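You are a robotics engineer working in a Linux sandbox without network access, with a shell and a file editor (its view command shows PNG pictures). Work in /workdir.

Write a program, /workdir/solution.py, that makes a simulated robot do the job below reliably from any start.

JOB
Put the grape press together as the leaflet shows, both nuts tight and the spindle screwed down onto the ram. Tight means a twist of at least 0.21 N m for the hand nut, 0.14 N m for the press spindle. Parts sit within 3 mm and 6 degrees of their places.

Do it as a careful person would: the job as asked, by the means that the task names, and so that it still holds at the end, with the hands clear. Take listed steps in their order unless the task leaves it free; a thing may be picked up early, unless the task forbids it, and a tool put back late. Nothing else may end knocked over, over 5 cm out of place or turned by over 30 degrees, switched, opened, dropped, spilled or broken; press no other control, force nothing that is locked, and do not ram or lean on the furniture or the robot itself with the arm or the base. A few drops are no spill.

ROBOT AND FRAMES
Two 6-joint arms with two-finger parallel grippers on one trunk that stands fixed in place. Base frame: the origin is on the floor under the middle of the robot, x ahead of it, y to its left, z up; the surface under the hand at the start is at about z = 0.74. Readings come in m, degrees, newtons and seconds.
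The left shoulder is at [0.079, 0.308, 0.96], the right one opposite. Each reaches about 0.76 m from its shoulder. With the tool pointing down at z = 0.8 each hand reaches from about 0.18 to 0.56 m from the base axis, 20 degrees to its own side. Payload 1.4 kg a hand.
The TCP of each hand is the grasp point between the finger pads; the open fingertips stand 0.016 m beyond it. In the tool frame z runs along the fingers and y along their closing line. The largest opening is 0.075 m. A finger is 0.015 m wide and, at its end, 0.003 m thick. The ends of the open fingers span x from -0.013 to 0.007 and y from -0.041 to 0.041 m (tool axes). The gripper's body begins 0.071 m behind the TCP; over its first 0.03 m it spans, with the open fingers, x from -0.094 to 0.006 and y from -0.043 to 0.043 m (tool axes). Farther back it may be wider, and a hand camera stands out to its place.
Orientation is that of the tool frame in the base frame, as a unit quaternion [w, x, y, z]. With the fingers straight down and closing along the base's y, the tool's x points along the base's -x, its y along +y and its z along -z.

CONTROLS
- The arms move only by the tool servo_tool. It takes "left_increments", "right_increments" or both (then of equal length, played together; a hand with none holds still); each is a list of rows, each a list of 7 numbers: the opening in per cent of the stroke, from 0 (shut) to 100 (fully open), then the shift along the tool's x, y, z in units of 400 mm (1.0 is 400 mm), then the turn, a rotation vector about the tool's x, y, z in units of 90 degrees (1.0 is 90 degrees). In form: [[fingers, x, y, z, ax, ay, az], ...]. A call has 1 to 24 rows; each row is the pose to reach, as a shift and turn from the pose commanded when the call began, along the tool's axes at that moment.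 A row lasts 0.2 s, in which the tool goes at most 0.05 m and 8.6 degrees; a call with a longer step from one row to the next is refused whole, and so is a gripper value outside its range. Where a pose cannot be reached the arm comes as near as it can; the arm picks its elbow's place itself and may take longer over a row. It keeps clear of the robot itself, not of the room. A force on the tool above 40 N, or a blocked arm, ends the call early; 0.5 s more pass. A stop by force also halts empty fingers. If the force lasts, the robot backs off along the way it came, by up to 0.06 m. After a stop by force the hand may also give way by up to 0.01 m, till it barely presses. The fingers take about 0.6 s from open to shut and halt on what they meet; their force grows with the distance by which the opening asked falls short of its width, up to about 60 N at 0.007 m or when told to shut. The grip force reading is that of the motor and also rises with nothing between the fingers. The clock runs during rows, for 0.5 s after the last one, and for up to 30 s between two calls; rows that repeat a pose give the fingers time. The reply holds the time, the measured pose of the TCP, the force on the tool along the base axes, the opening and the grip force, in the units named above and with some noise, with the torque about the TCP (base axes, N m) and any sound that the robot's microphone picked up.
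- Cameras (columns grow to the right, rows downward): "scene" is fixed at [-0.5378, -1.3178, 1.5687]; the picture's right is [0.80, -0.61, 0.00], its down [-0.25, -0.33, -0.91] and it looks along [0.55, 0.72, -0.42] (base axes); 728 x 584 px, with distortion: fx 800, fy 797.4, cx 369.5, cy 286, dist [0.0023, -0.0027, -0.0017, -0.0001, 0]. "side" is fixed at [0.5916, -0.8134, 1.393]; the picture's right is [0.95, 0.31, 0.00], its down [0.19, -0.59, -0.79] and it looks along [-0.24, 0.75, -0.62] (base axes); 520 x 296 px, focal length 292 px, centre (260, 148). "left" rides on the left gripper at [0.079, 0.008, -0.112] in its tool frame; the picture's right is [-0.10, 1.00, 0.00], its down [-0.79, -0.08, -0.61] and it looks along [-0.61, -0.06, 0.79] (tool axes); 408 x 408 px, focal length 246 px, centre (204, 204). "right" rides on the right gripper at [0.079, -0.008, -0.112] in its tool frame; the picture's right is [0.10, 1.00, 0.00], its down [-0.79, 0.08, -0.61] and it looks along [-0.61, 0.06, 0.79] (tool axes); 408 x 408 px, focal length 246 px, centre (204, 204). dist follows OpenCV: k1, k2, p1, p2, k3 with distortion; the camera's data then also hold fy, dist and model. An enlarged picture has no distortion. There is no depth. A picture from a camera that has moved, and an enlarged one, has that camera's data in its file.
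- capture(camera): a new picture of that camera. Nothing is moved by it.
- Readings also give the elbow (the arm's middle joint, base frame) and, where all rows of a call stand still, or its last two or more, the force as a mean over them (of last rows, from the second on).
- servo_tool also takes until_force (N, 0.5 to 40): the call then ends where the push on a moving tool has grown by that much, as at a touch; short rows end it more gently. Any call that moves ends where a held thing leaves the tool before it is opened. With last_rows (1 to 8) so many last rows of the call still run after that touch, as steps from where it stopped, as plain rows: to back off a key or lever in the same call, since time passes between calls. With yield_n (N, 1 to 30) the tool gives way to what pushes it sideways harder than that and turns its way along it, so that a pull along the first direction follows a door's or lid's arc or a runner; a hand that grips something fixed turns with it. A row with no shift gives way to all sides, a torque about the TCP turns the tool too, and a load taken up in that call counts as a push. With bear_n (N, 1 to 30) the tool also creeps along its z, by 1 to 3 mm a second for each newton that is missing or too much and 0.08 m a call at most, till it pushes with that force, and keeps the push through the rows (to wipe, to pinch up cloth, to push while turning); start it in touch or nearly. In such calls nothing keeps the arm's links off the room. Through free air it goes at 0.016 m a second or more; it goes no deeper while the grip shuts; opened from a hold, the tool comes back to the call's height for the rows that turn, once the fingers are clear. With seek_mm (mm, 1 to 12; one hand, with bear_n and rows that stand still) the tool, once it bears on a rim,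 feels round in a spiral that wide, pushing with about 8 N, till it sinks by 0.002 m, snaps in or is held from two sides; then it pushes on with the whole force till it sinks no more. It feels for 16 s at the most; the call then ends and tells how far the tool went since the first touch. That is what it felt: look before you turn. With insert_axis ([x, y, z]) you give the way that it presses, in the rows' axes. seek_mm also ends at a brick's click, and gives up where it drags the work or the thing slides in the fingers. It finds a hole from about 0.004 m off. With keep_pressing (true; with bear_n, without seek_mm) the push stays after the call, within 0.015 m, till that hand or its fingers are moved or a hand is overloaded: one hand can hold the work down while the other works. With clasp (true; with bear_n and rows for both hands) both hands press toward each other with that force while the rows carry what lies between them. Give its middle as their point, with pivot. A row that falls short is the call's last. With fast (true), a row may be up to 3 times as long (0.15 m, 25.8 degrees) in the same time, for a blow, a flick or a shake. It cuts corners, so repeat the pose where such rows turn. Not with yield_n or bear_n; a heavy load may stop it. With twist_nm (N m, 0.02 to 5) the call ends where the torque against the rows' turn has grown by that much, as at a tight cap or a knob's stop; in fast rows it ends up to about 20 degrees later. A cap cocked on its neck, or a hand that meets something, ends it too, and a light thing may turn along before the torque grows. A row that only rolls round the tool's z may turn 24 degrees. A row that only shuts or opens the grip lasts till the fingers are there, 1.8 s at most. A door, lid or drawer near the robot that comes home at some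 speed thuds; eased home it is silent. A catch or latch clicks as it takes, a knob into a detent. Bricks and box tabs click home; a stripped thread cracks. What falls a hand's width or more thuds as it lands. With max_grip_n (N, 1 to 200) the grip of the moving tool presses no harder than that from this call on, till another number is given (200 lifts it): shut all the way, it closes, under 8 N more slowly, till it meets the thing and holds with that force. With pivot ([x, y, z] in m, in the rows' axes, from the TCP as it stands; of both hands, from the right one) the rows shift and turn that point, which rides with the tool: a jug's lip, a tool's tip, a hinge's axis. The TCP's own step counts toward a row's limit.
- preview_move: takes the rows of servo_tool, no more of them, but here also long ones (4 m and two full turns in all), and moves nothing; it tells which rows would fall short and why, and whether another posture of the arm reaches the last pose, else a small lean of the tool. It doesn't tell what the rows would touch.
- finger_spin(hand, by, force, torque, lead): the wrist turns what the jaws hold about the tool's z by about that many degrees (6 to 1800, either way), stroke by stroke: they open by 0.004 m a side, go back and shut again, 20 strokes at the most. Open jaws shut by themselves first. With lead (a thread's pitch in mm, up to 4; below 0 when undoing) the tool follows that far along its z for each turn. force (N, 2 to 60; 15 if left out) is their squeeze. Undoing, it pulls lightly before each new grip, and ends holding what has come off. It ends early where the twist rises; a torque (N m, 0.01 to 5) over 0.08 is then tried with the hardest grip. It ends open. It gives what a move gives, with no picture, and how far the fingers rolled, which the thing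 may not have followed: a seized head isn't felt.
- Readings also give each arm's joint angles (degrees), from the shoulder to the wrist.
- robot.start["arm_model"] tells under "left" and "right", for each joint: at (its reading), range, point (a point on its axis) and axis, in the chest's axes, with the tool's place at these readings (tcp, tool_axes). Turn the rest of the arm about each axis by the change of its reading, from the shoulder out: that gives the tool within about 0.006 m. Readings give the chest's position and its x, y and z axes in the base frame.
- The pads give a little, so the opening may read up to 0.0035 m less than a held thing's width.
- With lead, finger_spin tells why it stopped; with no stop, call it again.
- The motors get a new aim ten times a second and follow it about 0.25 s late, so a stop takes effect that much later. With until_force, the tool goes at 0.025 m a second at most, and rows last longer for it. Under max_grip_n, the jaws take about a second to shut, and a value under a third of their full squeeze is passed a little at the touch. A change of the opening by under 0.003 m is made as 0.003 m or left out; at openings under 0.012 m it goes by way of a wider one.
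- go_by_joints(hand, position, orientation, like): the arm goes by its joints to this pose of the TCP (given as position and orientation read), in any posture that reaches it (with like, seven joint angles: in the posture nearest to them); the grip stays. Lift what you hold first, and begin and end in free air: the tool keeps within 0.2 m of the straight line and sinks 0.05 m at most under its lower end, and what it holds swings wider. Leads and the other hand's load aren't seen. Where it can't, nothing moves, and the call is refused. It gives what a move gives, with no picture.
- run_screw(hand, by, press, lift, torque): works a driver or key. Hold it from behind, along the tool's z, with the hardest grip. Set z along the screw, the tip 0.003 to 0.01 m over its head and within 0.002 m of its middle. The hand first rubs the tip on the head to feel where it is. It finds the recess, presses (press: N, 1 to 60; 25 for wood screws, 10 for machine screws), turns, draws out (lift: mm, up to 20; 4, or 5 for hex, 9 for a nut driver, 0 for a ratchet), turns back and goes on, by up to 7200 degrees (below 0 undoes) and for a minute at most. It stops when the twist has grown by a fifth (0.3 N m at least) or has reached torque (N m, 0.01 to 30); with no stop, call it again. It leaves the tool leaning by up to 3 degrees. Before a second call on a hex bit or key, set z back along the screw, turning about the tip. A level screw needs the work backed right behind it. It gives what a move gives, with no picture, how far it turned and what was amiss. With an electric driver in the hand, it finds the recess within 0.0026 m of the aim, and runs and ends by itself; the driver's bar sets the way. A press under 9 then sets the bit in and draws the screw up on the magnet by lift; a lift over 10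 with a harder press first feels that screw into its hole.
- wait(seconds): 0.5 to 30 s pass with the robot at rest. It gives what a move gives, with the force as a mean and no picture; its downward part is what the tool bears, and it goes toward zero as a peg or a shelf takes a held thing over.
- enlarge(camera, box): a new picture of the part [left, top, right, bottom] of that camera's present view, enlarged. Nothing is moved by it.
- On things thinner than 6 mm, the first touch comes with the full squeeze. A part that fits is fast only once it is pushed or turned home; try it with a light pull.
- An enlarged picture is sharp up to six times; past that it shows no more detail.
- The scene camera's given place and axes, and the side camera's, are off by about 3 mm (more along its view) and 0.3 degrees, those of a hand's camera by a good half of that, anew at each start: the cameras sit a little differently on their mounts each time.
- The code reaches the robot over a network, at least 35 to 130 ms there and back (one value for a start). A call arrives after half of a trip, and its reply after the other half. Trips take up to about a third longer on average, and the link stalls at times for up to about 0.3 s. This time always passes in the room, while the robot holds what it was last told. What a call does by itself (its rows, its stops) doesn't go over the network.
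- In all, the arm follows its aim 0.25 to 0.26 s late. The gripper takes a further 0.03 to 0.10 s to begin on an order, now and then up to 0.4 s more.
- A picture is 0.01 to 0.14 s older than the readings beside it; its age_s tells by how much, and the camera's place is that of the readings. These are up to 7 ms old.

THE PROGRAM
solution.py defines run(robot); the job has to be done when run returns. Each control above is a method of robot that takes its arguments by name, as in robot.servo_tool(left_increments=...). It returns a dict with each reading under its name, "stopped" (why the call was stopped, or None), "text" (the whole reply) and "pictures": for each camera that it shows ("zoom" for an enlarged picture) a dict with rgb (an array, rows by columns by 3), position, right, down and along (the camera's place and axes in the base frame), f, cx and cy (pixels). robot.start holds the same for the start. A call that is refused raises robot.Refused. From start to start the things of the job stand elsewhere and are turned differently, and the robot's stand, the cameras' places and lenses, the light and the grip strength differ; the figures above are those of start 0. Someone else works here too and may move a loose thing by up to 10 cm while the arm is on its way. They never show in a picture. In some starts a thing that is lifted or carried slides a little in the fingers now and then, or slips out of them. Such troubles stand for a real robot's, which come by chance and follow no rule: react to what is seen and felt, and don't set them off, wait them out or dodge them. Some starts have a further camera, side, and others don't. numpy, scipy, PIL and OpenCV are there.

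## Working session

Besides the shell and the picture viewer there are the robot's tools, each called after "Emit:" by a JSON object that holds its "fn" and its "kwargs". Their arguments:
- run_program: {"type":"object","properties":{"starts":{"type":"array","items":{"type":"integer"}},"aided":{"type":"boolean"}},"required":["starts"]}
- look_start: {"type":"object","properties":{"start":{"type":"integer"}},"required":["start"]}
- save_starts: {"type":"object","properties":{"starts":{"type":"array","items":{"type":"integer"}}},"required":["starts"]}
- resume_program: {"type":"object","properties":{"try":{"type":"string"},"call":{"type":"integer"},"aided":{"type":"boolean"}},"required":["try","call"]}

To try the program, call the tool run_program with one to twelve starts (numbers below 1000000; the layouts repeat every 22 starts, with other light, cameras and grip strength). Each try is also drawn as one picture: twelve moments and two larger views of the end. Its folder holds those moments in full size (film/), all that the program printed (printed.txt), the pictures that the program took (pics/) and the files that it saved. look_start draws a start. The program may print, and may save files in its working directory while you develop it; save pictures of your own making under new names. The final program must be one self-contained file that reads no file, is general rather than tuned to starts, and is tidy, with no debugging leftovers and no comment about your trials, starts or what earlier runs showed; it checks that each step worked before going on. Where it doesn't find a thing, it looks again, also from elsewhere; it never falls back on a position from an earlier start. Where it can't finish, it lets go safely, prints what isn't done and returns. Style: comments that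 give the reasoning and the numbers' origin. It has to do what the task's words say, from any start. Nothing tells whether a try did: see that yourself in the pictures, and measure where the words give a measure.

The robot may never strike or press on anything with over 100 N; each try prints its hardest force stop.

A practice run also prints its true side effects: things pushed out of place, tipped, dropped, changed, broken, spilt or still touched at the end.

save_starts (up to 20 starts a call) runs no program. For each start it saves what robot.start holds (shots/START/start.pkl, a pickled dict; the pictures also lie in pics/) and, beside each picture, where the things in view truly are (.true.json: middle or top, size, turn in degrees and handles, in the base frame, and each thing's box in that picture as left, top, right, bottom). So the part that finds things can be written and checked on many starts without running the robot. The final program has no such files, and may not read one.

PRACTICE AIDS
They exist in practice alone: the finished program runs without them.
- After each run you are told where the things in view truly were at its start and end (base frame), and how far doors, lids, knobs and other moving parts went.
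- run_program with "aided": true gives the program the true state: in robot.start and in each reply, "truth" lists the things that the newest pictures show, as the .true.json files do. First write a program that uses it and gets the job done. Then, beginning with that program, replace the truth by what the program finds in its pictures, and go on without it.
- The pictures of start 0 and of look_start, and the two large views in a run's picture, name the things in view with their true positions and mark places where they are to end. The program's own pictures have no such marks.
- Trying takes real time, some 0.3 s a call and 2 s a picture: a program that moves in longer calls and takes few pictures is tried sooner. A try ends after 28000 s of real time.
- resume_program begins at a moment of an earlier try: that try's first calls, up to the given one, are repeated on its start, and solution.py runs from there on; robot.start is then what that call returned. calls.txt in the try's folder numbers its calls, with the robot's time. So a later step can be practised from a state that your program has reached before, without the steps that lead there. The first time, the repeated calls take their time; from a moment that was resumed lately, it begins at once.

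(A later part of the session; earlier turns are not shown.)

```bash
cd /workdir; cat src/e_kinds.py
```

```text
# ---------------------------------------------------------------------------
# The kinds of things: how they lie on the table, and where the fingers can take them
# ---------------------------------------------------------------------------
TABLE = 0.74
UPRIGHT = np.eye(4)
TOTTERS, TOPPLES = 9, 30    # the wobbles of a pose that may fall over, and of one that is sure to
LEANS = range(-50, 71, 10)
LEVEL = [side * lean for side in (-1, 1) for lean in range(50, 141, 15)]     # for a round part that lies on its side


def tipped(axis, degrees, height):
    """A way to lie: tipped about an axis, with the origin that many mm over the table."""
    return shift(0, 0, height * MM) @ turn(axis * degrees * DEG)


class Grip:
    """A pose of the tool in a part's frame, with the part's width there. The fingertips go `bite` mm past the spot."""

    def __init__(self, pose, width, cost=0.0, square=None, bite=0):
        self.pose, self.width, self.cost, self.square, self.bite = pose, width, cost, square or self, bite

    @cached_property
    def makeshifts(self):
        """The same grip a little askew or shallower, for tight spots. Shutting the fingers squares the part up."""
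        grips = []
        # At the end of the arm's reach, a degree of lean decides.
        angles = [(tip, 0, 0) for tip in range(-5, 5)] + list(itertools.product((0, 5), (0, -12, 12, -22, 22), (0, -15, 15, -30, 30)))
        for (tip, cant, twist), back in itertools.product(angles, (0, 2.5, 5)):
            askew = turn(Z * twist * DEG) @ turn(np.array([cant, -tip, 0]) * DEG, Z * 8 * MM)
            # Canted, one of the fingers falls short.
            bite = self.bite - back - abs(cant) * DEG * self.width / MM / 4
            grips.append(Grip(self.pose @ askew @ shift(0, 0, -back * MM), self.width + (abs(cant) + abs(twist) / 2) / 8 * MM,
                              self.cost + (abs(cant) + abs(twist)) / 8 + back / 4 + 4 * ramp(bite, 3.5, -1), self, bite))
        return grips


def grips(point, yaw, leans, depth, width, cost=0.0):
    """Grips with the pads on either side of `point` (mm), which lies `depth` beyond the TCP.

    The tool leans about its closing line, which gains reach. Leaning backward costs more: it puts the
    fingers between the camera and the part's lower end.
    """
    return [Grip(placed(*np.array(point) * MM, yaw * DEG) @ turn(Y * (180 - lean) * DEG) @ shift(0, 0, -depth * MM),
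                 width * MM, cost + min(abs(lean), 90) * (0.01 if lean > 0 else 0.04), bite=FINGER[0, 0] - depth) for lean in leans]


class Kind:
    """`period` is the turn about its z (degrees) after which it looks the same; 0 for a smooth round thing.

    `rests` are the ways it usually lies, `falls` those after a fall. It may be set down in the first few of
    them, at the costs given in `wobbles`. Set down in one of the `slants`, it falls over the right way up.
    `mass` (kg) is reckoned from how far it makes the arm sag.
    """

    def __init__(self, name, shape, count, period, mass=0.0, rests=(UPRIGHT,), falls=(), grips=(), wobbles=(0,), slants=()):
        self.name, self.shape, self.count, self.period, self.mass = name, shape, count, period, mass
        self.rests, self.falls, self.grips = list(rests), list(falls), grips
        self.layings = [*zip(self.rests + self.falls, wobbles), *((slant, TOPPLES) for slant in slants)]
        self.round = period < 90
        self.turns = spins(2, np.arange(0, 360, 15 if self.round else period) * DEG)    # all as good as each other
        self.stuff = int(np.bincount(shape.stuff, TELLING[shape.stuff]).argmax())

    def lying(self, step, rests):
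        """Its poses on the table, `step` degrees apart, each with its middle over the origin."""
        poses = []
        for rest in rests:
            standing = abs(rest[2, 2]) > 0.99
            yaws = np.arange(0, max(self.period, 1) if standing else 360, step)
            rolls = (0, self.period / 2) if self.round and self.period and not standing else (0,)
            for yaw, roll in itertools.product(yaws, rolls):
                pose = turn(Z * yaw * DEG) @ rest @ turn(Z * roll * DEG)
                poses.append(shift(*-apply(pose, self.shape.middle)[:2], TABLE) @ pose)
        return poses

    @cached_property
    def tumbles(self):
        """Its poses at any slant, some 22 degrees apart, each with its middle at the origin."""
        poses = []
        for tilt in np.linspace(0, math.pi, 9):
            for yaw in np.linspace(0, math.tau, max(1, round(16 * math.sin(tilt))), endpoint=False):
                rolls = [0] if self.round else np.arange(0, self.period, 22.5) * DEG
                poses += [turn(Z * yaw) @ turn(Y * tilt) @ turn(Z * roll) @ shift(*-self.shape.middle) for roll in rolls]
        return poses

    def stance(self, pose):
        """The pose with a round thing's roll taken out, so that its y lies level."""
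        if not self.round:
            return pose
        axis, T = pose[:3, 2], pose.copy()
        T[:3, 1] = unit(np.cross(axis, X) if abs(axis[2]) > 0.9 else np.cross(Z, axis))
        T[:3, 0] = np.cross(T[:3, 1], axis)
        return T


# The grips keep the fingertips 3 mm or more over what the part stands on, at any lean.
PAN = Kind("pan", pan_shape(), 1, 360,
           grips=[g for x in (-ROD_X, ROD_X) for yaw in range(0, 360, 20) for g in grips((x, 0, 65), yaw, (50, 60), 0, 10)])
LEAFLET = Kind("leaflet", leaflet_shape(), 1, 360, rests=[tipped(X, 60, 5)])
HOLDER = Kind("parts holder", holder_shape(), 1, 360)
TUBE_STAND = Kind("spacer holder", tube_stand_shape(), 1, 180)
LADEN_STAND = tube_stand_shape(laden=True)      # white on a pale table, it is easier to spot by its tubes
DISH = Kind("strainer dish", dish_shape(), 1, 0, 0.06,
            grips=[g for y in (-53.5, 53.5) for g in grips((0, y, 13), 0, LEANS[4:], 10, 3)])
SIEVE = sieve_shape()
HALF = Kind("basket half", half_shape(), 2, 360, 0.17, falls=[tipped(Y, 90, 66.3), tipped(Y, -90, -1.4)], wobbles=(0, 2, 2),
            # The more upright the tool, the farther back along the curved wall its pads come to bear.
            grips=[g for stave in range(-60, 61, 20) for side in (-1, 1) for lean in LEANS[4:11]
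                   for g in grips(61 * radial(stave) + Z * 75, stave + side * min(96.5 - lean / 5, 96), [lean], 4, 8, abs(stave) / 60)]
            + [g for y in (-71, 71) for yaw in (0, 180) for g in grips((EYE_X, y, 72), yaw, LEANS[6:], 6, 29, 4)]
            # For a half that lies down: an end stave by its free edge, or a stave by the very end of it.
            + [g for end in (-1, 1) for side, leans in ((-end, (-60, -90, -120)), (end, (90, 120)))
               for g in grips(61.7 * radial(80 * end) + Z * 38, 80 * end - 90 * side, leans, 9, 8, 2)]
            + [g for stave in (-60, -40, 40, 60) for side in (-90, 90) for z, lean in ((81, 60), (4, -120))
               for g in grips(61.7 * radial(stave) + Z * z, stave + side, [lean], 6, 8, 2)])
STAPLE = Kind("staple", staple_shape(), 2, 180, 0.03, [UPRIGHT, tipped(X, 90, 6)],
              [tipped(X, 180, 37.9), tipped(Y, 90, 15.9)], wobbles=(TOTTERS, 0.5), slants=[tipped(X, 110, 20)],
              grips=grips((0, 0, 31.5), 90, range(-30, 31, 10), 9.5, 32) + grips((0, 0, 34), 0, LEANS, 10, 12, 0.5)
              + [g for side in (-1, 1) for g in grips((0, -2.5 * side, 31.5), 90, side * np.arange(40, 131, 10), 11, 32)]
              + [g for side in (-1, 1) for g in grips((0, -2.5 * side, 28), 90, side * np.array([130, 140, 150]), 11, 32, 1)]
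              + grips((0, 0, 37.7), 0, LEANS[5:], 10, 12, 1.5))
RAM = Kind("ram", ram_shape(), 1, 0, 0.12, falls=[tipped(Y, 111, 50.8)], wobbles=(0, 1),
           grips=grips((0, 0, 88), 0, LEANS, 4, 30) + grips((0, 0, 85), 0, LEVEL, 6, 30, 2))
TUBE = Kind("spacer tube", tube_shape(), 2, 0, 0.05, falls=[tipped(Y, 90, 9.5)], wobbles=(1, 2),
            grips=grips((0, 0, 100), 0, LEANS, 4, 19) + grips((0, 0, 80), 0, LEANS, 4, 19, 0.7)
            + grips((0, 0, 85), 0, LEVEL, 10, 19, 2))
BAR = Kind("crossbar", bar_shape(), 1, 180, 0.2, falls=[tipped(X, 90, 15)], slants=[tipped(X, 42, 10)],
           grips=[g for x in (0, -20, 20, -40, 40, -60, 60) for g in grips((x, 0, 15), 0, LEANS[1:10], 5, 30, abs(x) / 15)]
           + [Grip(tipped(X, -90, 0) @ g.pose, g.width, g.cost, bite=g.bite)        # for when it lies on its side
              for x in (0, -30, 30) for g in grips((x, -11, 8), 0, LEANS[3:10], 9, 22, abs(x) / 15)])
NUT = Kind("nut", nut_shape(), 2, 45, 0.02, falls=[tipped(Y, 90, 16), tipped(X, 180, NUT_HEIGHT)], wobbles=(0, 3),
           grips=grips((0, 0, 11.5), 0, LEANS, 10, 31) + grips((0, 0, 9), 0, [*LEVEL, -170, -150, 150, 170], 11, 31, 2))
SPINDLE = Kind("spindle", spindle_shape(), 1, 60, 0.07, [tipped(Y, 73, 5), tipped(X, 180, SPINDLE_LENGTH), UPRIGHT],
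               wobbles=(0, 3, TOTTERS), grips=grips((0, 0, 74.5), 0, range(-110, 131, 10), 6, 48)
               + [g for z in (25, 42) for side in (-1, 1) for g in grips((0, 0, z), 0, side * np.arange(50, 141, 10), 10, 11, 1)])
# Large things first: once they are known, their pieces can't be taken for small ones.
KINDS = PAN, LEAFLET, HALF, RAM, BAR, HOLDER, DISH, TUBE_STAND, TUBE, SPINDLE, NUT, STAPLE
```

```bash
cd /workdir; cat src/i_work.py
```

```text
# ---------------------------------------------------------------------------
# What a hand can do
# ---------------------------------------------------------------------------
FULL_GRIP = 200         # as max_grip_n, no limit
WRIST_FRICTION = 0.08   # N m; the most that the twist reads while a knob turns freely
CREEP = 3.6 * MM        # a step in tight spots
# How the tool has to stand for a spot to be in the middle of the picture's free part: the spot's distance
# from the shoulder, the tool's distance, its height and its lean. The tallest thing's top is at 1.0 m.
VANTAGE = np.array([[0.15, 0.18, 1.0, -8], [0.2, 0.2, 1.0, -3], [0.37, 0.29, 1.02, 10], [0.555, 0.38, 1.05, 22],
                    [0.67, 0.47, 1.05, 25]])
PARKED = 62, 0.2, 1.03, 10
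TUG = 25 * MM           # how far the pan's rod is drawn at a time


def dragged(pose, rod, drawn):
    """The pan's pose once a rod has been drawn aside. A plate of this size swings about a point half as far beyond its middle."""
    lever = (rod - pose[:3, 3]) * (X + Y) * 1.5
    return shift(*drawn) @ turn(np.cross(lever, drawn) / (lever @ lever), rod) @ pose


class Worker:
    def __init__(self, world, planner, hand):
        self.world, self.planner, self.hand, self.arm = world, planner, hand, hand.arm
        self.parked = False
        self.gripped = 0        # the opening with which the part in the hand was taken

    @property
    def held(self):
        return next((thing for thing in self.world.known() if thing.parent is self.hand), None)

    # --- moving

    def joints(self, poses):
        """What the joints read when the tool truly is at these poses."""
        q = self.arm.joints(np.array(poses)) - self.hand.offset
        if slack(q).min() < -SPARE_RANGE:
            raise Trouble(f"the {self.arm.side} arm doesn't reach")
        self.parked = False
        return q

    def reachable(self, T):
        """The pose or, where a joint would pass the end of its range, one that keeps the TCP's place by turning a little."""
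        q, low, high = self.arm.joints(T), LOWEST + self.hand.offset - SPARE_RANGE + STIR, HIGHEST + self.hand.offset + SPARE_RANGE - STIR
        if (q == np.clip(q, low, high)).all():
            return T
        near = self.arm.tool(least_squares(lambda q: gap(self.arm.tool(q), T) * [1, 1, 1, 0.03, 0.03, 0.03],
                                           np.clip(q, low, high), bounds=(low, high)).x)
        return near if norm(gap(near, T)[:3]) < 1 * MM and norm(gap(near, T)[3:]) < (2 if self.held else 8) * DEG else T

    def slide(self, T, step=10 * MM):
        """Takes the tool straight to a pose, by `step` a row. It strays by a few mm."""
        way = gap(self.hand.pose, T)
        count = math.ceil(max(norm(way[:3]), 0.15 * norm(way[3:]), 1e-6) / step)
        self.arm.follow(self.joints([self.reachable(nudged(self.hand.pose, way * (k + 1) / count)) for k in range(count)]))

    def creep(self, T, way):
        """Takes the tool from `way` off a pose to that pose, in steps that each correct the last.

        Returns how far it is left behind. The arm is soft, so if something is in the way the tool just
        lags, pushing with about a newton for every 3 mm; what is then learnt of its friction is void.
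        """
        learnt, lag = (self.arm.band.copy(), self.arm.band_doubt.copy()), 0
        for share in np.linspace(1, 0, math.ceil(norm(way) / CREEP) + 1)[1:]:
            self.arm.step(self.joints(shift(*way * share) @ T))
            lag = gap(T, self.hand.pose)[:3] @ unit(way)
            if lag > share * norm(way) + 1.6 * CREEP:
                break
        self.arm.band, self.arm.band_doubt = learnt
        return lag

    def settle(self, T, within, tip=(0, 0, 0)):
        self.arm.settle(self.joints(T), within, tip)

    def travel(self, q):
        around, load = Surroundings(self.world, self.hand), (max(self.arm.opening, self.arm.width), self.held)
        self.parked = False
        try:
            way = around.path(q, *load)
        except Trouble:
            if around.clearance(self.hand.q[None], *load)[0] < ROOM / 2:
                # Hemmed in, the hand can only go up; the next try starts from there.
                self.slide(shift(0, 0, 30 * MM) @ self.hand.pose, 5 * MM)
            raise
        for via in way:
            for run in around.paced(self.hand.q, via, *load):
                self.arm.follow(run - self.hand.offset)

    def roomy(self, T, thing=None):
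        """The nearest pose over T, straight up or up toward the shoulder, with room to come and go and the thing in sight."""
        inward = unit((self.arm.base - T[:3, 3]) * (X + Y))
        around, best = Surroundings(self.world, self.hand), []
        for way in (Z, Z + 0.5 * inward, Z + 1.5 * inward):
            rises = np.arange(0, 0.12, 0.008) / norm(way)
            poses = np.array([shift(*way * rise) @ T for rise in rises])
            q = self.arm.joints(poses)
            room = around.clearance(q, max(self.arm.opening, self.arm.width), self.held)
            reached = slack(q - self.hand.offset) > min(2 * DEG, slack(q[0] - self.hand.offset) - DEG)
            passable = np.minimum.accumulate(reached & (room > min(room[0], 5 * MM) - 1.5 * MM))
            merit = np.minimum(room, ROOM) - 0.05 * rises * norm(way) ** 2
            merit += [ROOM * (not thing or self.world.in_sight(self.hand, pose, thing)) for pose in poses]
            best += zip(merit[passable], poses[passable])
        return max(best, key=lambda entry: entry[0])[1]

    def rise(self):
        T = self.roomy(self.hand.pose)
        if norm(gap(self.hand.pose, T)) > 4 * MM and slack(self.arm.q) > -SPARE_RANGE:
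            self.slide(T)

    def retreat(self):
        """Gets the hand out of wherever a step has failed, and checks that it still holds its part."""
        self.arm.relax()
        if self.held:
            self.arm.fingers(0)
            if self.arm.opening < self.gripped / 2:
                self.world.lose(self.held)
                self.arm.carry(0)
        elif self.arm.width == 0:
            self.arm.fingers(self.arm.opening + GAP)
        if not self.held and Surroundings(self.world, self.hand).clearance(self.hand.q[None], self.arm.opening)[0] < ROOM / 2:
            with contextlib.suppress(Trouble):
                self.slide(self.hand.pose @ shift(0, 0, -REACH_IN), 7 * MM)
        self.rise()

    def posture(self, heading, distance, height, lean):
        yaw = self.arm.sign * heading * DEG
        place = self.arm.base[:2] + distance * radial(yaw / DEG)[:2]
        return self.hand.within_range(self.arm.joints(placed(*place, height, yaw) @ turn(Y * (180 - lean) * DEG)), DEG)

    def park(self):
        if not self.parked:
            self.rise()
            self.travel(self.posture(*PARKED))
            self.parked = True

    # --- looking

    def scout(self, spot):
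        """Looks at a spot on the table for the things that are missing."""
        x, y, _ = spot - self.arm.base
        heading = np.clip(self.arm.sign * math.atan2(y, x) / DEG, -65, 125)
        if not self.held:
            self.arm.width = 10 * MM
        self.rise()
        self.travel(self.posture(heading, *(np.interp(math.hypot(x, y), VANTAGE[:, 0], row) for row in VANTAGE.T[1:])))
        self.world.look(self.hand)
        self.world.search(self.hand)

    def overlook(self, thing):
        """The posture that looks down on a thing most steeply, and its lean; None if there is none."""
        x, y, _ = thing.middle - self.arm.base
        around, camera = Surroundings(self.world, self.hand), self.world.cameras[self.hand].local
        for lean, distance in itertools.product(range(-5, 41, 5), (0.26, 0.3, 0.34)):
            T = turn(Z * math.atan2(y, x)) @ turn(Y * (180 - lean) * DEG)
            # High in the picture, the line of sight is steepest.
            q = self.arm.joints(shift(*thing.middle - apply(T @ camera, unit((0, -0.45, 1)) * distance)) @ T)
            if slack(q - self.hand.offset) > 4 * DEG and around.clearance(q[None], self.arm.opening)[0] > ROOM:
                return q, lean
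        return None

    def glance(self, thing, place=None, margin=0.012):
        """Measures a thing closely, and with it what it is to be put on. True if the thing was seen."""
        points = apply(thing.pose, thing.shape.skin)
        base = [other for other in self.world.known([thing]) if place and place.owner and other.root is place.owner.root]
        if place and place.guided:
            points = np.vstack([points, points - Z * 0.02])
        return thing in self.world.look(self.hand, base + [thing], np.vstack([points + margin, points - margin]))

    def study(self, thing, place=None):
        """A glance that has to show where the thing is."""
        world = self.world
        seen = self.glance(thing, place)
        for swing in (12, 35):
            if not seen and thing.held:
                # It may have slid, or swung about the line between the pads.
                world.belief.loosen(thing, along_own(thing.pose, spread((4, 1, 4), (3, swing, 3)), self.hand.pose))
                seen = self.glance(thing, place, 0.025)
        if not seen:
            if thing.known and not thing.held:
                world.lose(thing)
            raise Trouble(f"the {thing.kind.name} isn't seen where it should be")
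        # Its place may be out of the picture, as long as other things there tell where it is.
        if place and place.owner and not (place.owner.known and world.doubt(thing, place.owner) < 4 * MM):
            raise Trouble(f"the {place.owner.kind.name} isn't seen where it should be")

    # --- taking and putting

    def best_turn(self, thing, place, grip):
        costs = self.planner.rate(self.hand, thing, place, [grip], spare=0.15)[0]
        if costs.min() == np.inf:
            raise Trouble(f"no room for the hand at the {thing.kind.name}")
        return thing.kind.turns[costs.argmin()]

    def reach_for(self, thing, grip, spin):
        """Brings the open fingers round a thing. `spin` is the one of its equal turns to take it by."""
        def target(back):
            return thing.place.pose @ spin @ grip.pose @ shift(0, 0, -back)

        planned, known = target(0), self.world.known()
        self.arm.width = Surroundings(self.world, self.hand).opening(planned, grip.width)
        self.travel(self.arm.joints(self.roomy(target(REACH_IN), thing)))
        self.study(thing)
        if len(self.world.known()) < len(known) or norm(gap(planned, target(0)) * [1, 1, 1, 0.1, 0.1, 0.1]) > 20 * MM:
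            raise Trouble("something has been moved")
        if Surroundings(self.world, self.hand, [thing]).clearance(self.arm.joints(target(0)[None]), self.arm.width) < -2 * MM:
            raise Trouble(f"no room for the hand at the {thing.kind.name}")
        self.slide(target(REACH_IN))
        self.settle(target(REACH_IN), 1.5 * MM)
        # Where the thing is hidden from here, the things that hide it tell where it is.
        (self.study if self.world.in_sight(self.hand, self.hand.pose, thing) else self.glance)(thing)
        self.settle(target(REACH_IN), 2 * MM)
        if thing.place.wobble == TOTTERS:
            # A brush of a finger would knock it over, and small steps stray less than a slide.
            self.creep(target(0), gap(target(0), target(REACH_IN))[:3])
        else:
            self.slide(target(0), 5 * MM)
        self.settle(target(0), (1.2 if grip.bite > 7 else 0.8) * MM)

    def grasp(self, thing, grip):
        self.reach_for(thing, grip, self.best_turn(thing, thing.place, grip))
        self.arm.fingers(0, max_grip_n=FULL_GRIP)
        if abs(self.arm.opening - grip.square.width + 1.5 * MM) > 5 * MM:
            self.let_go(grip.width)
            if not thing.socket:
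                self.world.lose(thing)
            raise Trouble(f"the fingers didn't shut on the {thing.kind.name} as they should")
        self.world.grasp(self.hand, thing, grip.square)
        self.gripped = self.arm.opening

    def pick(self, thing, grip):
        place = thing.place
        self.grasp(thing, grip)
        start, last = self.hand.pose, 0 * Z
        for stop in place.way[::-1] if place.owner and not place.guided else place.way[:1]:
            if norm(stop - last) < 15 * MM:
                self.creep(shift(*stop) @ start, last - stop)
            else:
                self.slide(shift(*stop) @ start, 8 * MM)
            last = stop
        self.rise()
        self.glance(thing)

    def let_go(self, width, touching=True):
        """Opens the fingers and draws them back."""
        self.arm.carry(0)
        if touching:
            self.arm.relax()
        self.arm.fingers(width + GAP)
        self.slide(self.hand.pose @ shift(0, 0, -REACH_IN), 7 * MM)

    def put(self, thing, place, upset=lambda: False, bias=0 * Z):
        """Takes what the hand holds to a place, or `bias` off it, and leaves it there unless the pictures show the press `upset`."""
        spin = self.best_turn(thing, place, thing.grip)

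        def target(stop):
            return shift(*stop) @ place.pose @ spin @ thing.grip.pose

        def error(stop):
            off = gap(self.hand.pose @ inv(thing.grip.pose), shift(*stop) @ place.pose @ spin)
            return max(norm(off[:2]), abs(off[2]) / 2, thing.shape.radius * abs(off[5]), 0.04 * norm(off[3:]))

        def line_up(stop, within):
            for _ in range(4):
                self.study(thing, place)
                if upset():
                    raise Trouble("a part has been pushed out of its place")
                if (seen := error(stop)) < within:
                    break
                self.settle(target(stop), 0.8 * within, thing.local[:3, 3])
                # Over a short way the readings are as good as another look.
                if seen < 2.6 * within and error(stop) < 1.4 * within:
                    break

        def go_in(aside):
            stops, last = list(zip(place.way + aside, place.stops[:, 2])), None
            if place.guided and place.hovers:
                stops[-1] = place.way[-1], place.stops[-1, 2]
            if place.near(thing):
                stops, last = stops[-1:], gap(target(0 * Z), self.hand.pose)[:3]
            for stop, within in stops:
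                if last is None or (norm(last - stop) > 15 * MM and not place.guided):
                    self.slide(target(stop), 8 * MM)
                    self.settle(target(stop), within, thing.local[:3, 3])
                elif self.creep(target(stop), last - stop) > CREEP * (1 + place.guided):
                    return False
                line_up(stop, within)
                last = stop
            # Whatever a part could catch on is over 10 mm high, but for the spindle's hole, which is 8 mm deep.
            return place.hovers or self.lower(target(aside), last - aside, (4 if thing.kind is SPINDLE else 6) * MM)

        if not place.near(thing):
            self.travel(self.arm.joints(self.roomy(target(place.way[0]))))
        self.study(thing, place)
        # What the pictures say may be off, most of all along the line of sight, so later tries aim a little aside.
        sight = unit(gap(self.world.cameras[self.hand].pose, place.pose)[:3] * (X + Y))
        asides = np.array([(0, 0), (0, 0), (1.5, 0), (-1.5, 0), (0, 1.2), (0, -1.2), (3, 0), (-3, 0)]) * MM
        for aside in asides @ [sight, np.cross(Z, sight)] if place.guided else [bias] * 3:
            if go_in(aside):
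                break
            self.slide(shift(0, 0, 8 * MM) @ self.hand.pose, 4 * MM)
        else:
            self.slide(target(place.way[0]), 8 * MM)
            raise Trouble(f"the {thing.kind.name} doesn't go down into its place")
        width = thing.grip.width
        self.world.release(thing, place)
        if place.wobble == TOTTERS:
            # The fingers keep as far from it as other things let them.
            width = Surroundings(self.world, self.hand).opening(self.hand.pose, width) - GAP
        self.let_go(width, not place.hovers)
        if place.wobble == TOPPLES:
            self.world.lose(thing)
        else:
            self.study(thing, place)
            self.world.bed(thing, place)
        self.rise()

    def set_down(self, shunned=()):
        """Gets rid of what the hand holds, away from the `shunned` things if it can."""
        place = self.planner.haven(self.held, shunned)
        if place:
            self.put(self.held, place)
        else:
            self.abandon()

    def abandon(self):
        """Lowers what the hand holds onto whatever is under it, and lets go."""
        thing, width = self.held, self.held.grip.width
        height = max(apply(thing.pose, thing.shape.skin)[:, 2].min() - TABLE, 0) + CREEP
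        with contextlib.suppress(Trouble):
            self.creep(shift(0, 0, -height) @ self.hand.pose, Z * height)
        self.world.lose(thing)
        self.let_go(width)

    def lower(self, T, way, short):
        """Lowers a part from `way` over its seat until it stands on it. False if it is held up over `short` above."""
        height = norm(way)
        if height > 25 * MM:
            if self.creep(shift(*way - Z * 3 * CREEP) @ T, Z * 3 * CREEP) > 1.3 * CREEP:
                return False
            # From here on the rod leads it.
            for height in np.linspace(height - 3 * CREEP, 5 * MM, 2 + int(height / 0.05))[1:]:
                self.slide(shift(*unit(way) * height) @ T, 6 * MM)
                if gap(T, self.hand.pose)[2] > height + 10 * MM:
                    return False
        # Pushed farther than this, the soft wrist would slide the part aside.
        beyond = 1 * MM
        return self.creep(shift(0, 0, -beyond) @ T, unit(way) * (height + beyond)) < beyond + short

    def tug(self, pan, grip, way):
        """Draws the pan a little that way by one of its rods."""
        self.reach_for(pan, grip, UPRIGHT)
        self.clutch(pan, FULL_GRIP)
        start, drawn, force = self.hand.pose, 0 * Z, 3
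        # The pan slides at some 10 N. The joints are commanded as far ahead as that force bends them, so that
        # it acts along the table and a little upward, and doesn't press the pan down.
        while norm(drawn) < TUG and force < 22:
            q = self.joints(shift(*drawn + way * CREEP) @ start)
            bend = (way + 0.2 * Z) * force @ self.arm.jacobian(q)[:3] / STIFFNESS
            self.arm.send(self.arm.rows_through([self.arm.lead([q])[-1] + bend]))
            before, drawn = drawn, gap(start, self.hand.pose)[:3] * (X + Y)
            force += 2 * ((drawn - before) @ way < CREEP / 2)
        pan.local = dragged(pan.local, start[:3, 3], drawn)
        self.world.belief.loosen(pan, pan.play(5, 4))
        self.let_go(grip.width)
        self.study(pan)
        self.rise()

    def clutch(self, thing, force):
        """Shuts the fingers on a thing that stays where it is."""
        self.arm.fingers(0, max_grip_n=force)
        if abs(self.arm.opening - thing.kind.grips[0].width) > 4 * MM:
            raise Trouble(f"the fingers didn't shut on the {thing.kind.name} as they should")

    # --- screwing

    def screw(self, thing, thread, grip, angles):
        """Turns a knob down its thread in strokes through `angles`, until it is tight."""
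        def poses(angles):
            top, left = thing.place.pose, max(0, thread.miss(thing)[2])
            sunk = np.clip(thread.pitch * (angles[0] - angles) / math.tau, 0, left)
            axis = placed(*thread.pose[:2, 3], top[2, 3], yaw_of(top))
            return [axis @ placed(0, 0, -down, angle) @ grip.pose for down, angle in zip(sunk, angles)]

        def stiff(path):
            # The pads' friction is about 1, so they slip at half as much again as the twist that is asked for.
            self.clutch(thing, max(6, 1.5 * thread.torque / thing.kind.grips[0].width))
            return self.arm.follow(self.joints(path[1:]), twist_nm=0.3) or self.arm.torque[2] > 1.5 * WRIST_FRICTION

        def tight(path):
            # A grip of several times that doesn't creep, so at rest the reading tells the twist, to within the wrist's friction.
            self.clutch(thing, 6.7 * thread.torque / thing.kind.grips[0].width)
            for T in path[1:]:
                self.arm.follow(self.joints([T]))
                if self.arm.torque[2] > 1.6 * thread.torque + WRIST_FRICTION:
                    return True
            return False

        self.reach_for(thing, grip, turn(Z * angles[0]))
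        turns = max(0, thread.miss(thing)[2]) / thread.pitch
        down = False
        for stroke in range(int(1.5 * turns * math.tau / (angles[0] - angles[-1])) + 6):
            run = angles[0] - np.arange(0, 40, 2.5) * DEG if down else angles
            path = poses(run)
            thread.tight, down = (tight(path), False) if down else (False, stiff(path))
            reached = np.argmin([norm(gap(T, self.hand.pose)[3:]) for T in path])
            thing.local = thing.local @ placed(0, 0, gap(path[0], path[reached])[2], run[reached] - run[0])
            self.world.belief.loosen(thing, spread((0.1, 0.1, 0.3 * thread.pitch / MM), (0.1, 0.1, 20)))
            thread.start.local = shift(0, 0, thread.miss(thing)[2]) @ thread.local
            if thread.tight:
                break
            self.arm.relax()
            self.arm.fingers(grip.width + GAP)
            self.arm.follow(self.joints(poses(run[reached::-1])))
            if stroke % 3 == 2 and self.glance(thing, thread):
                down |= thread.miss(thing)[2] < 0.2 * MM
            self.settle(poses(angles)[0], (1.2 if down else 2.5) * MM)
        self.let_go(grip.width)
        self.glance(thing, thread)
        self.rise()
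        thread.tight = thread.tight and thread.miss(thing)[2] < 3 * MM
        if not thread.tight:
            raise Trouble(f"the {thing.kind.name} doesn't get tight on its seat")
```

```bash
cd /workdir; cat src/j_job.py; cat src/f_belief.py
```

```text
# ---------------------------------------------------------------------------
# The job
# ---------------------------------------------------------------------------
BAR_SEAT = FLOOR + TUBE_LENGTH
NUT_SEAT = BAR_SEAT + BAR_HEIGHT
RAM_TOP = FLOOR + DISH_FLOOR + RAM_HEIGHT
NUT_START, SPINDLE_START = 155, 139     # how far they slide down before their threads catch
GRACE = 1.8 * MM                        # for parts that were put right: later pictures show them less closely
TRIES = 14


class Stuck(Exception):
    """The job can't be finished."""


class EyePair(Socket):
    """A staple goes in about where the two eyes truly stand. They leave it over 2 mm of play, so it is put right once it is in."""

    def __init__(self, pan, halves, side):
        super().__init__(pan, STAPLE, shift(0, side * EYE_Y * MM, (FLOOR + EYE_TOP - LEG) * MM), [*over(LEG), (0, HOVER, 0.9)], True)
        self.halves = halves

    @property
    def way(self):
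        if any(half.parent is not self.owner for half in self.halves):
            return super().way
        both = np.array([(EYE_X, y, EYE_TOP) for y in (-EYE_Y, EYE_Y)]) * MM
        eyes = (np.vstack([apply(half.pose, both) for half in self.halves]) - self.pose[:3, 3]) * (X + Y)
        # Should a leg push its eye, it is toward that one's place.
        return super().way + np.outer([0.7, 0.7, 0], eyes[np.argsort(lengths(eyes))[:2]].mean(axis=0))


class Thread(Socket):
    """Where a knob is when it is tight. `start` is the place that it is screwed down from."""

    def __init__(self, owner, kind, x, tight, caught, top, pitch, torque):
        super().__init__(owner, kind, shift(x * MM, 0, tight * MM), guided=True)
        self.start = Socket(owner, kind, shift(x * MM, 0, caught * MM), over(top - caught), True)
        self.pitch, self.torque, self.tight = pitch * MM, torque, False


def leaflet_steps(world):
    """The places in the press, in the leaflet's order. Those of one step may be filled in any order."""
    pan, bar, sides = world.one(PAN), world.one(BAR), (-1, 1)

    def on_pan(kind, x, z, stops, guided=False, yaw=0):
        return Socket(pan, kind, placed(x * MM, 0, z * MM, yaw), stops, guided)

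    # A half has 2 to 3 mm of room between the dish (17 mm high) and the pan's ring (11.6 mm). It comes
    # down a little to the outside, clear of the dish and the other half, and moves in over the ring.
    sideways = (12, 95, 4), (12, 27, 2), (12, 14.5, 2), (0, 14.5, 1), (0, HOVER, 0.9)
    return [[on_pan(DISH, 0, FLOOR, [(0, 25, 4), (0, 11, 2.5), (0, HOVER, 0.8)])],
            [on_pan(HALF, 0, FLOOR, sideways, yaw=yaw) for yaw in (0, math.pi)],
            [EyePair(pan, world.all(HALF), side) for side in sides],
            [on_pan(RAM, 0, FLOOR + DISH_FLOOR, [(0, 92, 2.5), (0, 26, 2), (0, 16, 1.3), (0, HOVER, 0.9)])],
            [on_pan(TUBE, side * ROD_X, FLOOR, over(ROD_TOP - FLOOR), True) for side in sides],
            [on_pan(BAR, 0, BAR_SEAT, over(ROD_TOP - BAR_SEAT), True)],
            [Thread(pan, NUT, side * ROD_X, NUT_SEAT, NUT_START, ROD_TOP, 1.25, 0.21) for side in sides],
            [Thread(bar, SPINDLE, 0, RAM_TOP - BAR_SEAT, SPINDLE_START - BAR_SEAT, BAR_HEIGHT, 3, 0.14)]]


# Where to look for things: headings outward from each shoulder (degrees) and distances. The second round fills the gaps.
LOOKOUTS = ([(-25, 0.25), (-60, 0.33), (-45, 0.55), (-8, 0.55), (30, 0.5), (25, 0.28)],
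            [(70, 0.25), (110, 0.25), (68, 0.52), (12, 0.67), (10, 0.4), (-28, 0.67), (-30, 0.4), (-62, 0.5), (-45, 0.15), (0, 0.15)])


class Job:
    def __init__(self, robot):
        self.world = World(robot)
        self.planner = Planner(self.world)
        self.workers = {hand: Worker(self.world, self.planner, hand) for hand in self.world.hands}
        self.steps = leaflet_steps(self.world)
        self.puts = collections.Counter()       # for each place: how often a part was left there,
        self.attempts = collections.Counter()   # how often one was taken there,
        self.searches = collections.Counter()   # and how often none was found for it
        self.pan_spots = []
        self.steps_done = self.pushes = 0

    def worker(self, hand):
        """The hand's Worker, once the other arm is out of its way."""
        for other in self.workers.values():
            if other.hand is not hand:
                other.park()
        return self.workers[hand]

    def survey(self, kinds):
        """Looks at one spot after another until all things of these kinds are found. Leads come first."""
        world, visited = self.world, []
        wanted = [thing for kind in kinds for thing in world.all(kind)]
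        spots = [(hand, hand.arm.base + distance * radial(hand.arm.sign * heading))
                 for lookouts in LOOKOUTS for hand in world.hands for heading, distance in lookouts]
        if world.leads:
            spots.sort(key=lambda entry: min(norm((entry[1] - lead)[:2]) for lead in world.leads))
        while spots and not all(thing.known for thing in wanted):
            while world.leads:
                lead = world.leads.pop()
                if len(visited) < 40 and all(norm((lead - spot)[:2]) > 0.07 for spot in visited):
                    spots.insert(0, (min(world.hands, key=lambda hand: norm(lead - hand.arm.base)), lead))
            hand, spot = spots.pop(0)
            world.lenient = len(visited) >= 2 * len(LOOKOUTS[0]) + 4
            world.thorough |= len(visited) >= 2 * len(LOOKOUTS[0])
            visited.append(spot)
            try:
                self.worker(hand).scout(spot)
            except Trouble:
                # There are other spots to look from.
                self.workers[hand].retreat()
        if all(thing.known for thing in world.things):
            world.leads.clear()

    def aside(self, goal):
        """How far the part that sits in a place is from it, sideways."""
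        thing = self.world.sitter(goal)
        return norm((adjoint(shift(*-thing.shape.middle * (X + Y))) @ goal.miss(thing))[:2])

    def seated(self, goal, grace=0):
        """Whether a part sits in the place, with a margin to the 3 mm allowed that narrows with each try."""
        thing = self.world.sitter(goal)
        if not thing:
            return False
        miss = goal.miss(thing)
        # A part that has gone down a rod or a close hole can only seem to be off; beside it, it would be off by far more.
        led = goal.guided and not goal.hovers
        allowed = (2 + 0.5 * max(self.puts[goal] - 1, 0) + 6 * led) * MM + grace
        # By a lever of 30 mm, 3 mm are the 6 degrees allowed.
        return (max(self.aside(goal), abs(miss[5]) * max(thing.shape.radius, 30 * MM) * (not led)) < allowed
                and miss[2] < 5 * MM and norm(miss[3:5]) < (5 + 3 * goal.guided) * DEG)

    def best_route(self, things, goal):
        """The part that is easiest to bring to the goal, with the hand, Grip and place of its first leg; or None."""
        for spare in (1, 0.5):
            routes = []
            for thing in things:
                with contextlib.suppress(Trouble):
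                    routes.append((thing, *self.planner.route(thing, goal, spare)))
            if routes:
                return min(routes, key=lambda route: route[-1])[:-1]
        return None

    def move_aside(self, thing, wanted):
        """Takes a loose part out of the way of one that is wanted."""
        _, hand, grip = self.planner.easiest(thing)
        worker = self.worker(hand)
        # Should it end up on the same spot, moving it again costs more.
        thing.setbacks.append((hand, grip.square, thing.pose[:3, 3]))
        worker.pick(thing, grip)
        worker.set_down([wanted, self.world.one(PAN)])

    def fill(self, goal):
        """Brings a part to its place in the press."""
        if goal not in self.world.sockets:
            self.world.sockets.append(goal)
        for _ in range(TRIES):
            if self.seated(goal):
                return
            sitter = self.world.sitter(goal)
            loose = [thing for thing in self.world.all(goal.kind) if thing.known and thing.root is not goal.owner.root]
            things = [sitter] if sitter else [thing for thing in loose if thing.held] or loose
            if any(thing.held and thing not in things for thing in self.world.things):
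                self.clear_hands()
            route = self.best_route(things, goal)
            thing = route[0] if route else next(iter(things), None)
            if thing and not thing.held and (blocker := self.planner.blocker(thing)):
                self.move_aside(blocker, thing)
                continue
            self.searches[goal] += not things
            if self.searches[goal] > 2:
                raise Stuck(f"the {goal.kind.name} isn't found")
            if not route:
                # It is set down, or looked at afresh: it may not lie as it seemed to.
                if thing and thing.held:
                    self.clear_hands()
                elif thing:
                    self.world.lose(thing)
                raise Trouble(f"no {goal.kind.name} can be brought to its place")
            _, hand, grip, place = route
            worker = self.worker(hand)
            # It counts as a setback until it has worked.
            thing.setbacks.append((hand, grip.square, (place if thing.held else thing).pose[:3, 3]))
            if not thing.held and place is goal and goal.near(thing):
                worker.grasp(thing, grip)
            if thing.held:
                self.attempts[place] += 1
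                if self.attempts[goal] > 9:
                    raise Stuck(f"the {goal.kind.name} doesn't stay in its place")
                worker.put(thing, place, self.upset)
                self.puts[place] += 1
            else:
                worker.pick(thing, grip)
            thing.setbacks.pop()
        raise Trouble(f"the {goal.kind.name} doesn't stay in its place")

    def best_tug(self):
        """The hand, Grip and way of the tug that eases the hard places in the press the most; None if none is worth it."""
        world, pan, stands = self.world, self.world.one(PAN), self.world.one(PAN).local
        places = [goal.start for step in self.steps for goal in step]

        def hardness(k):
            # Within easy reach no place costs over 3. Round parts let the tool lean for reach, and get by with more.
            kind = places[k].kind
            cost = min(self.planner.rate(hand, world.one(kind), places[k], kind.grips, planned=places[:k]).min() for hand in world.hands)
            return np.clip(cost - (6 if kind.round else 3.5), 0, 10)

        hard, best = [k for k in range(len(places)) if hardness(k)], None
        least = sum(map(hardness, hard))
        if least < (0.1 if self.pan_spots else 1.5):
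            return None
        others = [world.trunk] + [(thing.shape, thing.pose) for thing in world.known([pan])]
        for side in (-1, 1):
            grips = [grip for grip in PAN.grips if grip.pose[0, 3] * side > 0]
            costs = np.array([self.planner.rate(hand, pan, pan.place, grips)[:, 0] for hand in world.hands])
            hand, grip = np.unravel_index(costs.argmin(), costs.shape)
            # The pan is pulled, since pushed it would swing to either side; and aslant, since it turns more easily than it slides.
            for heading in (-70, -35, 35, 70) if costs.min() < np.inf else ():
                way = stands[:3, :3] @ radial(heading) * side
                pan.local = dragged(stands, apply(stands, X * side * ROD_X * MM), way * TUG)
                left = sum(map(hardness, hard)) + abs(heading) / 1000
                if left < least and Surroundings.distance(apply(pan.local, pan.shape.skin), 0, others) > 3 * MM:
                    least, best = left, (world.hands[hand], grips[grip], way)
                pan.local = stands
        return best

    def place_pan(self):
        """Draws the pan a little aside if a place in the press is too far from the arms or too close to the trunk."""
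        pan = self.world.one(PAN)
        # After two tugs at the most, the pan is within 45 mm and 20 degrees of where it stood.
        while len(self.pan_spots) < 2 and all(norm(pan.pose[:3, 3] - spot) < 18 * MM for spot in self.pan_spots):
            tug = self.best_tug()
            if not tug:
                break
            self.pan_spots.append(pan.pose[:3, 3])
            self.worker(tug[0]).tug(pan, *tug[1:])

    def centre_basket(self, allowed):
        """Looks into the basket, as one part may have pushed another aside. If so, a half is shifted to mend that; then True."""
        world, (seat,), dish = self.world, self.steps[0], self.world.one(DISH)
        views = [(*view, hand) for hand, worker in self.workers.items() if (view := worker.overlook(dish))]
        if not views or self.pushes == 5:
            return False
        q, _, hand = min(views, key=lambda view: view[1])
        worker = self.worker(hand)
        worker.travel(q)
        for thing in world.known():
            if thing.parent is seat.owner:
                world.belief.loosen(thing, thing.play(1.5, 3 if thing.kind is STAPLE else 0.7))
        # The dish has 2.3 mm of play in the basket, so a push of the half next to it leaves it 1.3 mm off at the most.
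        push_dish = worker.glance(dish, seat, 0.025) and self.aside(seat) > max(allowed, 2.2 * MM)
        goal, bias = max(self.steps[1], key=self.aside), 0 * Z
        if self.aside(goal) < allowed:
            if not push_dish:
                return False
            away = unit(gap(seat.pose, dish.pose)[:3] * (X + Y))
            goal, bias = max(self.steps[1], key=lambda goal: goal.pose[:3, 0] @ away), -1 * MM * away
        self.pushes += 1
        route = self.best_route([world.sitter(goal)], goal)
        if route and route[-1] is goal:
            half, hand, grip, _ = route
            worker = self.worker(hand)
            worker.grasp(half, grip)
            worker.put(half, goal, bias=bias)
        return True

    def done(self, goal, grace=0):
        return goal.tight if isinstance(goal, Thread) else self.seated(goal, grace)

    def upset(self):
        """Whether a part of the step before has been pushed off its place, while nothing is on top of it yet."""
        before, step = ([[]] + self.steps)[self.steps_done:][:2]
        return not (any(self.world.sitter(goal.start) for goal in step) or all(self.done(goal, GRACE) for goal in before))

    def complete(self, goal):
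        if not any(worker.held for worker in self.workers.values()):
            # Whatever has got lost could be in the arms' way.
            strays, self.world.strays = self.world.strays, []
            self.survey([goal.kind, *strays])
            if goal.kind is DISH:
                self.place_pan()
        self.fill(goal.start)
        if isinstance(goal, Thread):
            thing = self.world.sitter(goal.start)
            hand, grip, angles = self.planner.strokes(thing, goal)
            self.worker(hand).screw(thing, goal, grip, angles)

    def advance(self):
        """Sees to one place. Of two, the farther comes first, so that no part is in the arm's way."""
        self.survey([PAN])
        if not self.world.one(PAN).known:
            raise Trouble("the pan isn't found")
        self.steps_done -= self.upset()
        waiting = [goal for goal in self.steps[self.steps_done] if not self.done(goal)]
        if waiting:
            self.complete(max(waiting, key=lambda goal: apply(goal.pose, goal.kind.shape.middle)[0]))
        # The staples may still push the basket by a mm or so as they go in.
        elif self.steps_done not in (1, 2) or not self.centre_basket((1.8 if self.steps_done == 1 else 2.2) * MM):
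            # The look into the basket has shown the staples from another side too.
            self.steps_done += self.steps_done != 2 or all(map(self.done, self.steps[2]))

    def persist(self, action, *arguments, tries=TRIES):
        """Tries an action until it works. Returns what went wrong last if it never does."""
        reason = None
        for _ in range(tries):
            try:
                for worker in self.workers.values():
                    if reason and not worker.parked:
                        worker.retreat()
                return action(*arguments)
            # A picture may also leave a fit without a solution.
            except (Trouble, self.world.robot.Refused, ArithmeticError, ValueError, cv2.error) as trouble:
                reason = str(trouble)
        return reason

    def clear_hands(self):
        """Sets down what a hand still holds, and parks both arms."""
        for hand, worker in self.workers.items():
            if worker.held:
                self.worker(hand).set_down()
        for worker in self.workers.values():
            worker.park()

    def assemble(self):
        """Returns why it had to stop, or None."""
        self.persist(self.clear_hands)
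        self.persist(self.survey, KINDS, tries=3)
        # Twelve places and eight steps, and as much again for parts that have to be put back.
        for _ in range(40):
            try:
                reason = self.persist(self.advance)
            except Stuck as stuck:
                reason = str(stuck)
            if reason or self.steps_done == len(self.steps):
                return reason
        return "the parts don't stay in their places"


def run(robot):
    job = Job(robot)
    reason = job.assemble() or "it has left its place since it was put in"
    if job.persist(job.clear_hands, tries=3):
        for worker in job.workers.values():
            if worker.held:
                job.persist(worker.abandon, tries=1)
        job.persist(job.clear_hands, tries=3)
    undone = [goal.kind.name for step in job.steps for goal in step if not job.done(goal, GRACE)]
    if undone:
        print(f"Not done: {', '.join(undone)}; {reason}.")
    else:
        print("The press is put together, with the nuts and the spindle tight.")


# ---------------------------------------------------------------------------
# One Kalman filter holds the errors of the arms, the cameras and the things together. The
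# readings are off by millimetres and degrees, so every picture also calibrates the arm.
# ---------------------------------------------------------------------------
class Frame:
    """A pose relative to a parent frame (None: the base), known to within a small step along its own axes."""

    def __init__(self, belief, parent, local, doubt):
        self.belief, self.parent, self.local = belief, parent, local
        self.terms = belief.add(self, doubt)

    @property
    def pose(self):
        return self.local if self.parent is None else self.parent.pose @ self.local

    def motions(self):
        """How each of the filter's terms would move this frame, told in the base frame."""
        M = self.belief.motions(self.parent)
        M[:, self.terms] += adjoint(self.pose)
        return M

    def correct(self, error):
        self.local = moved(self.local, error)


class Hand(Frame):
    """Where an arm's tool truly is: each joint's reading is off by a fixed part and one that wanders with posture."""

    FIXED, WANDER, BACKLASH = 1.2 * DEG, 0.2 * DEG, 0.03 * DEG

    def __init__(self, belief, arm):
        super().__init__(belief, None, None, np.diag(np.repeat([self.FIXED, self.WANDER], 6)) ** 2)
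        self.arm, self.errors, self.aged_at = arm, np.zeros(12), arm.q

    @property
    def offset(self):
        return self.errors[:6] + self.errors[6:]

    @property
    def q(self):
        return self.arm.q + self.offset

    @property
    def pose(self):
        return self.arm.tool(self.q)

    def within_range(self, q, spare):
        """The nearest posture whose readings keep that far from the joints' ends."""
        return np.clip(q, LOWEST + self.offset + spare, HIGHEST + self.offset - spare)

    def motions(self):
        M = self.belief.motions(None)
        M[:, self.terms] = np.tile(adjoint(shift(*self.pose[:3, 3])) @ self.arm.jacobian(self.q), 2)
        return M

    def correct(self, error):
        self.errors += error

    def age(self):
        """Forgets the wandering part as far as the arm has moved; a joint that has stirred may have backlash."""
        travel = np.abs(self.arm.q - self.aged_at)
        self.aged_at = self.arm.q
        kept = math.exp(-norm(travel) / (120 * DEG))
        terms, P = np.arange(self.terms.start + 6, self.terms.stop), self.belief.doubt
        self.errors[6:] *= kept
        P[terms] *= kept
        P[:, terms] *= kept
        P[terms, terms] += (1 - kept ** 2) * self.WANDER ** 2 + np.minimum(travel / 4, self.BACKLASH) ** 2


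class Belief:
    def __init__(self):
        self.frames, self.doubt = [], np.zeros((0, 0))

    def add(self, frame, doubt):
        terms = slice(len(self.doubt), len(self.doubt) + len(doubt))
        self.doubt = np.pad(self.doubt, (0, len(doubt)))
        self.doubt[terms, terms] = doubt
        self.frames.append(frame)
        return terms

    def motions(self, frame):
        return np.zeros((6, len(self.doubt))) if frame is None else frame.motions()

    def between(self, frame, other):
        """The frame's pose in the other's, and how the filter's terms move it along its own axes."""
        pose = frame.pose
        H = adjoint(inv(pose)) @ (frame.motions() - self.motions(other))
        return pose if other is None else inv(other.pose) @ pose, H

    def doubt_between(self, frame, other):
        H = self.between(frame, other)[1]
        return H @ self.doubt @ H.T

    def loosen(self, frame, doubt):
        self.doubt[frame.terms, frame.terms] += doubt

    def restart(self, frame, parent, local, doubt):
        frame.parent, frame.local = parent, local
        self.doubt[frame.terms] = self.doubt[:, frame.terms] = 0
        self.loosen(frame, doubt)

    def attach(self, frame, parent):
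        """Lets the frame ride on another parent from now on."""
        local, H = self.between(frame, parent)
        frame.parent, frame.local = parent, local
        change = np.eye(len(self.doubt))
        change[frame.terms] = H
        self.doubt = change @ self.doubt @ change.T

    def fuse(self, frame, other, pose, weight, pull=0):
        """Takes in that the frame lies at `pose` in the other's, with that inverse covariance."""
        total = np.zeros(len(self.doubt))
        for _ in range(2):
            expected, H = self.between(frame, other)
            gain = self.doubt @ H.T @ np.linalg.inv(np.eye(6) + weight @ H @ self.doubt @ H.T)
            errors = gain @ (weight @ (step_to(expected, pose) + H @ total) + pull)
            for each in self.frames:
                each.correct((errors - total)[each.terms])
            total = errors
        self.doubt -= gain @ weight @ H @ self.doubt
        self.doubt = (self.doubt + self.doubt.T) / 2
```

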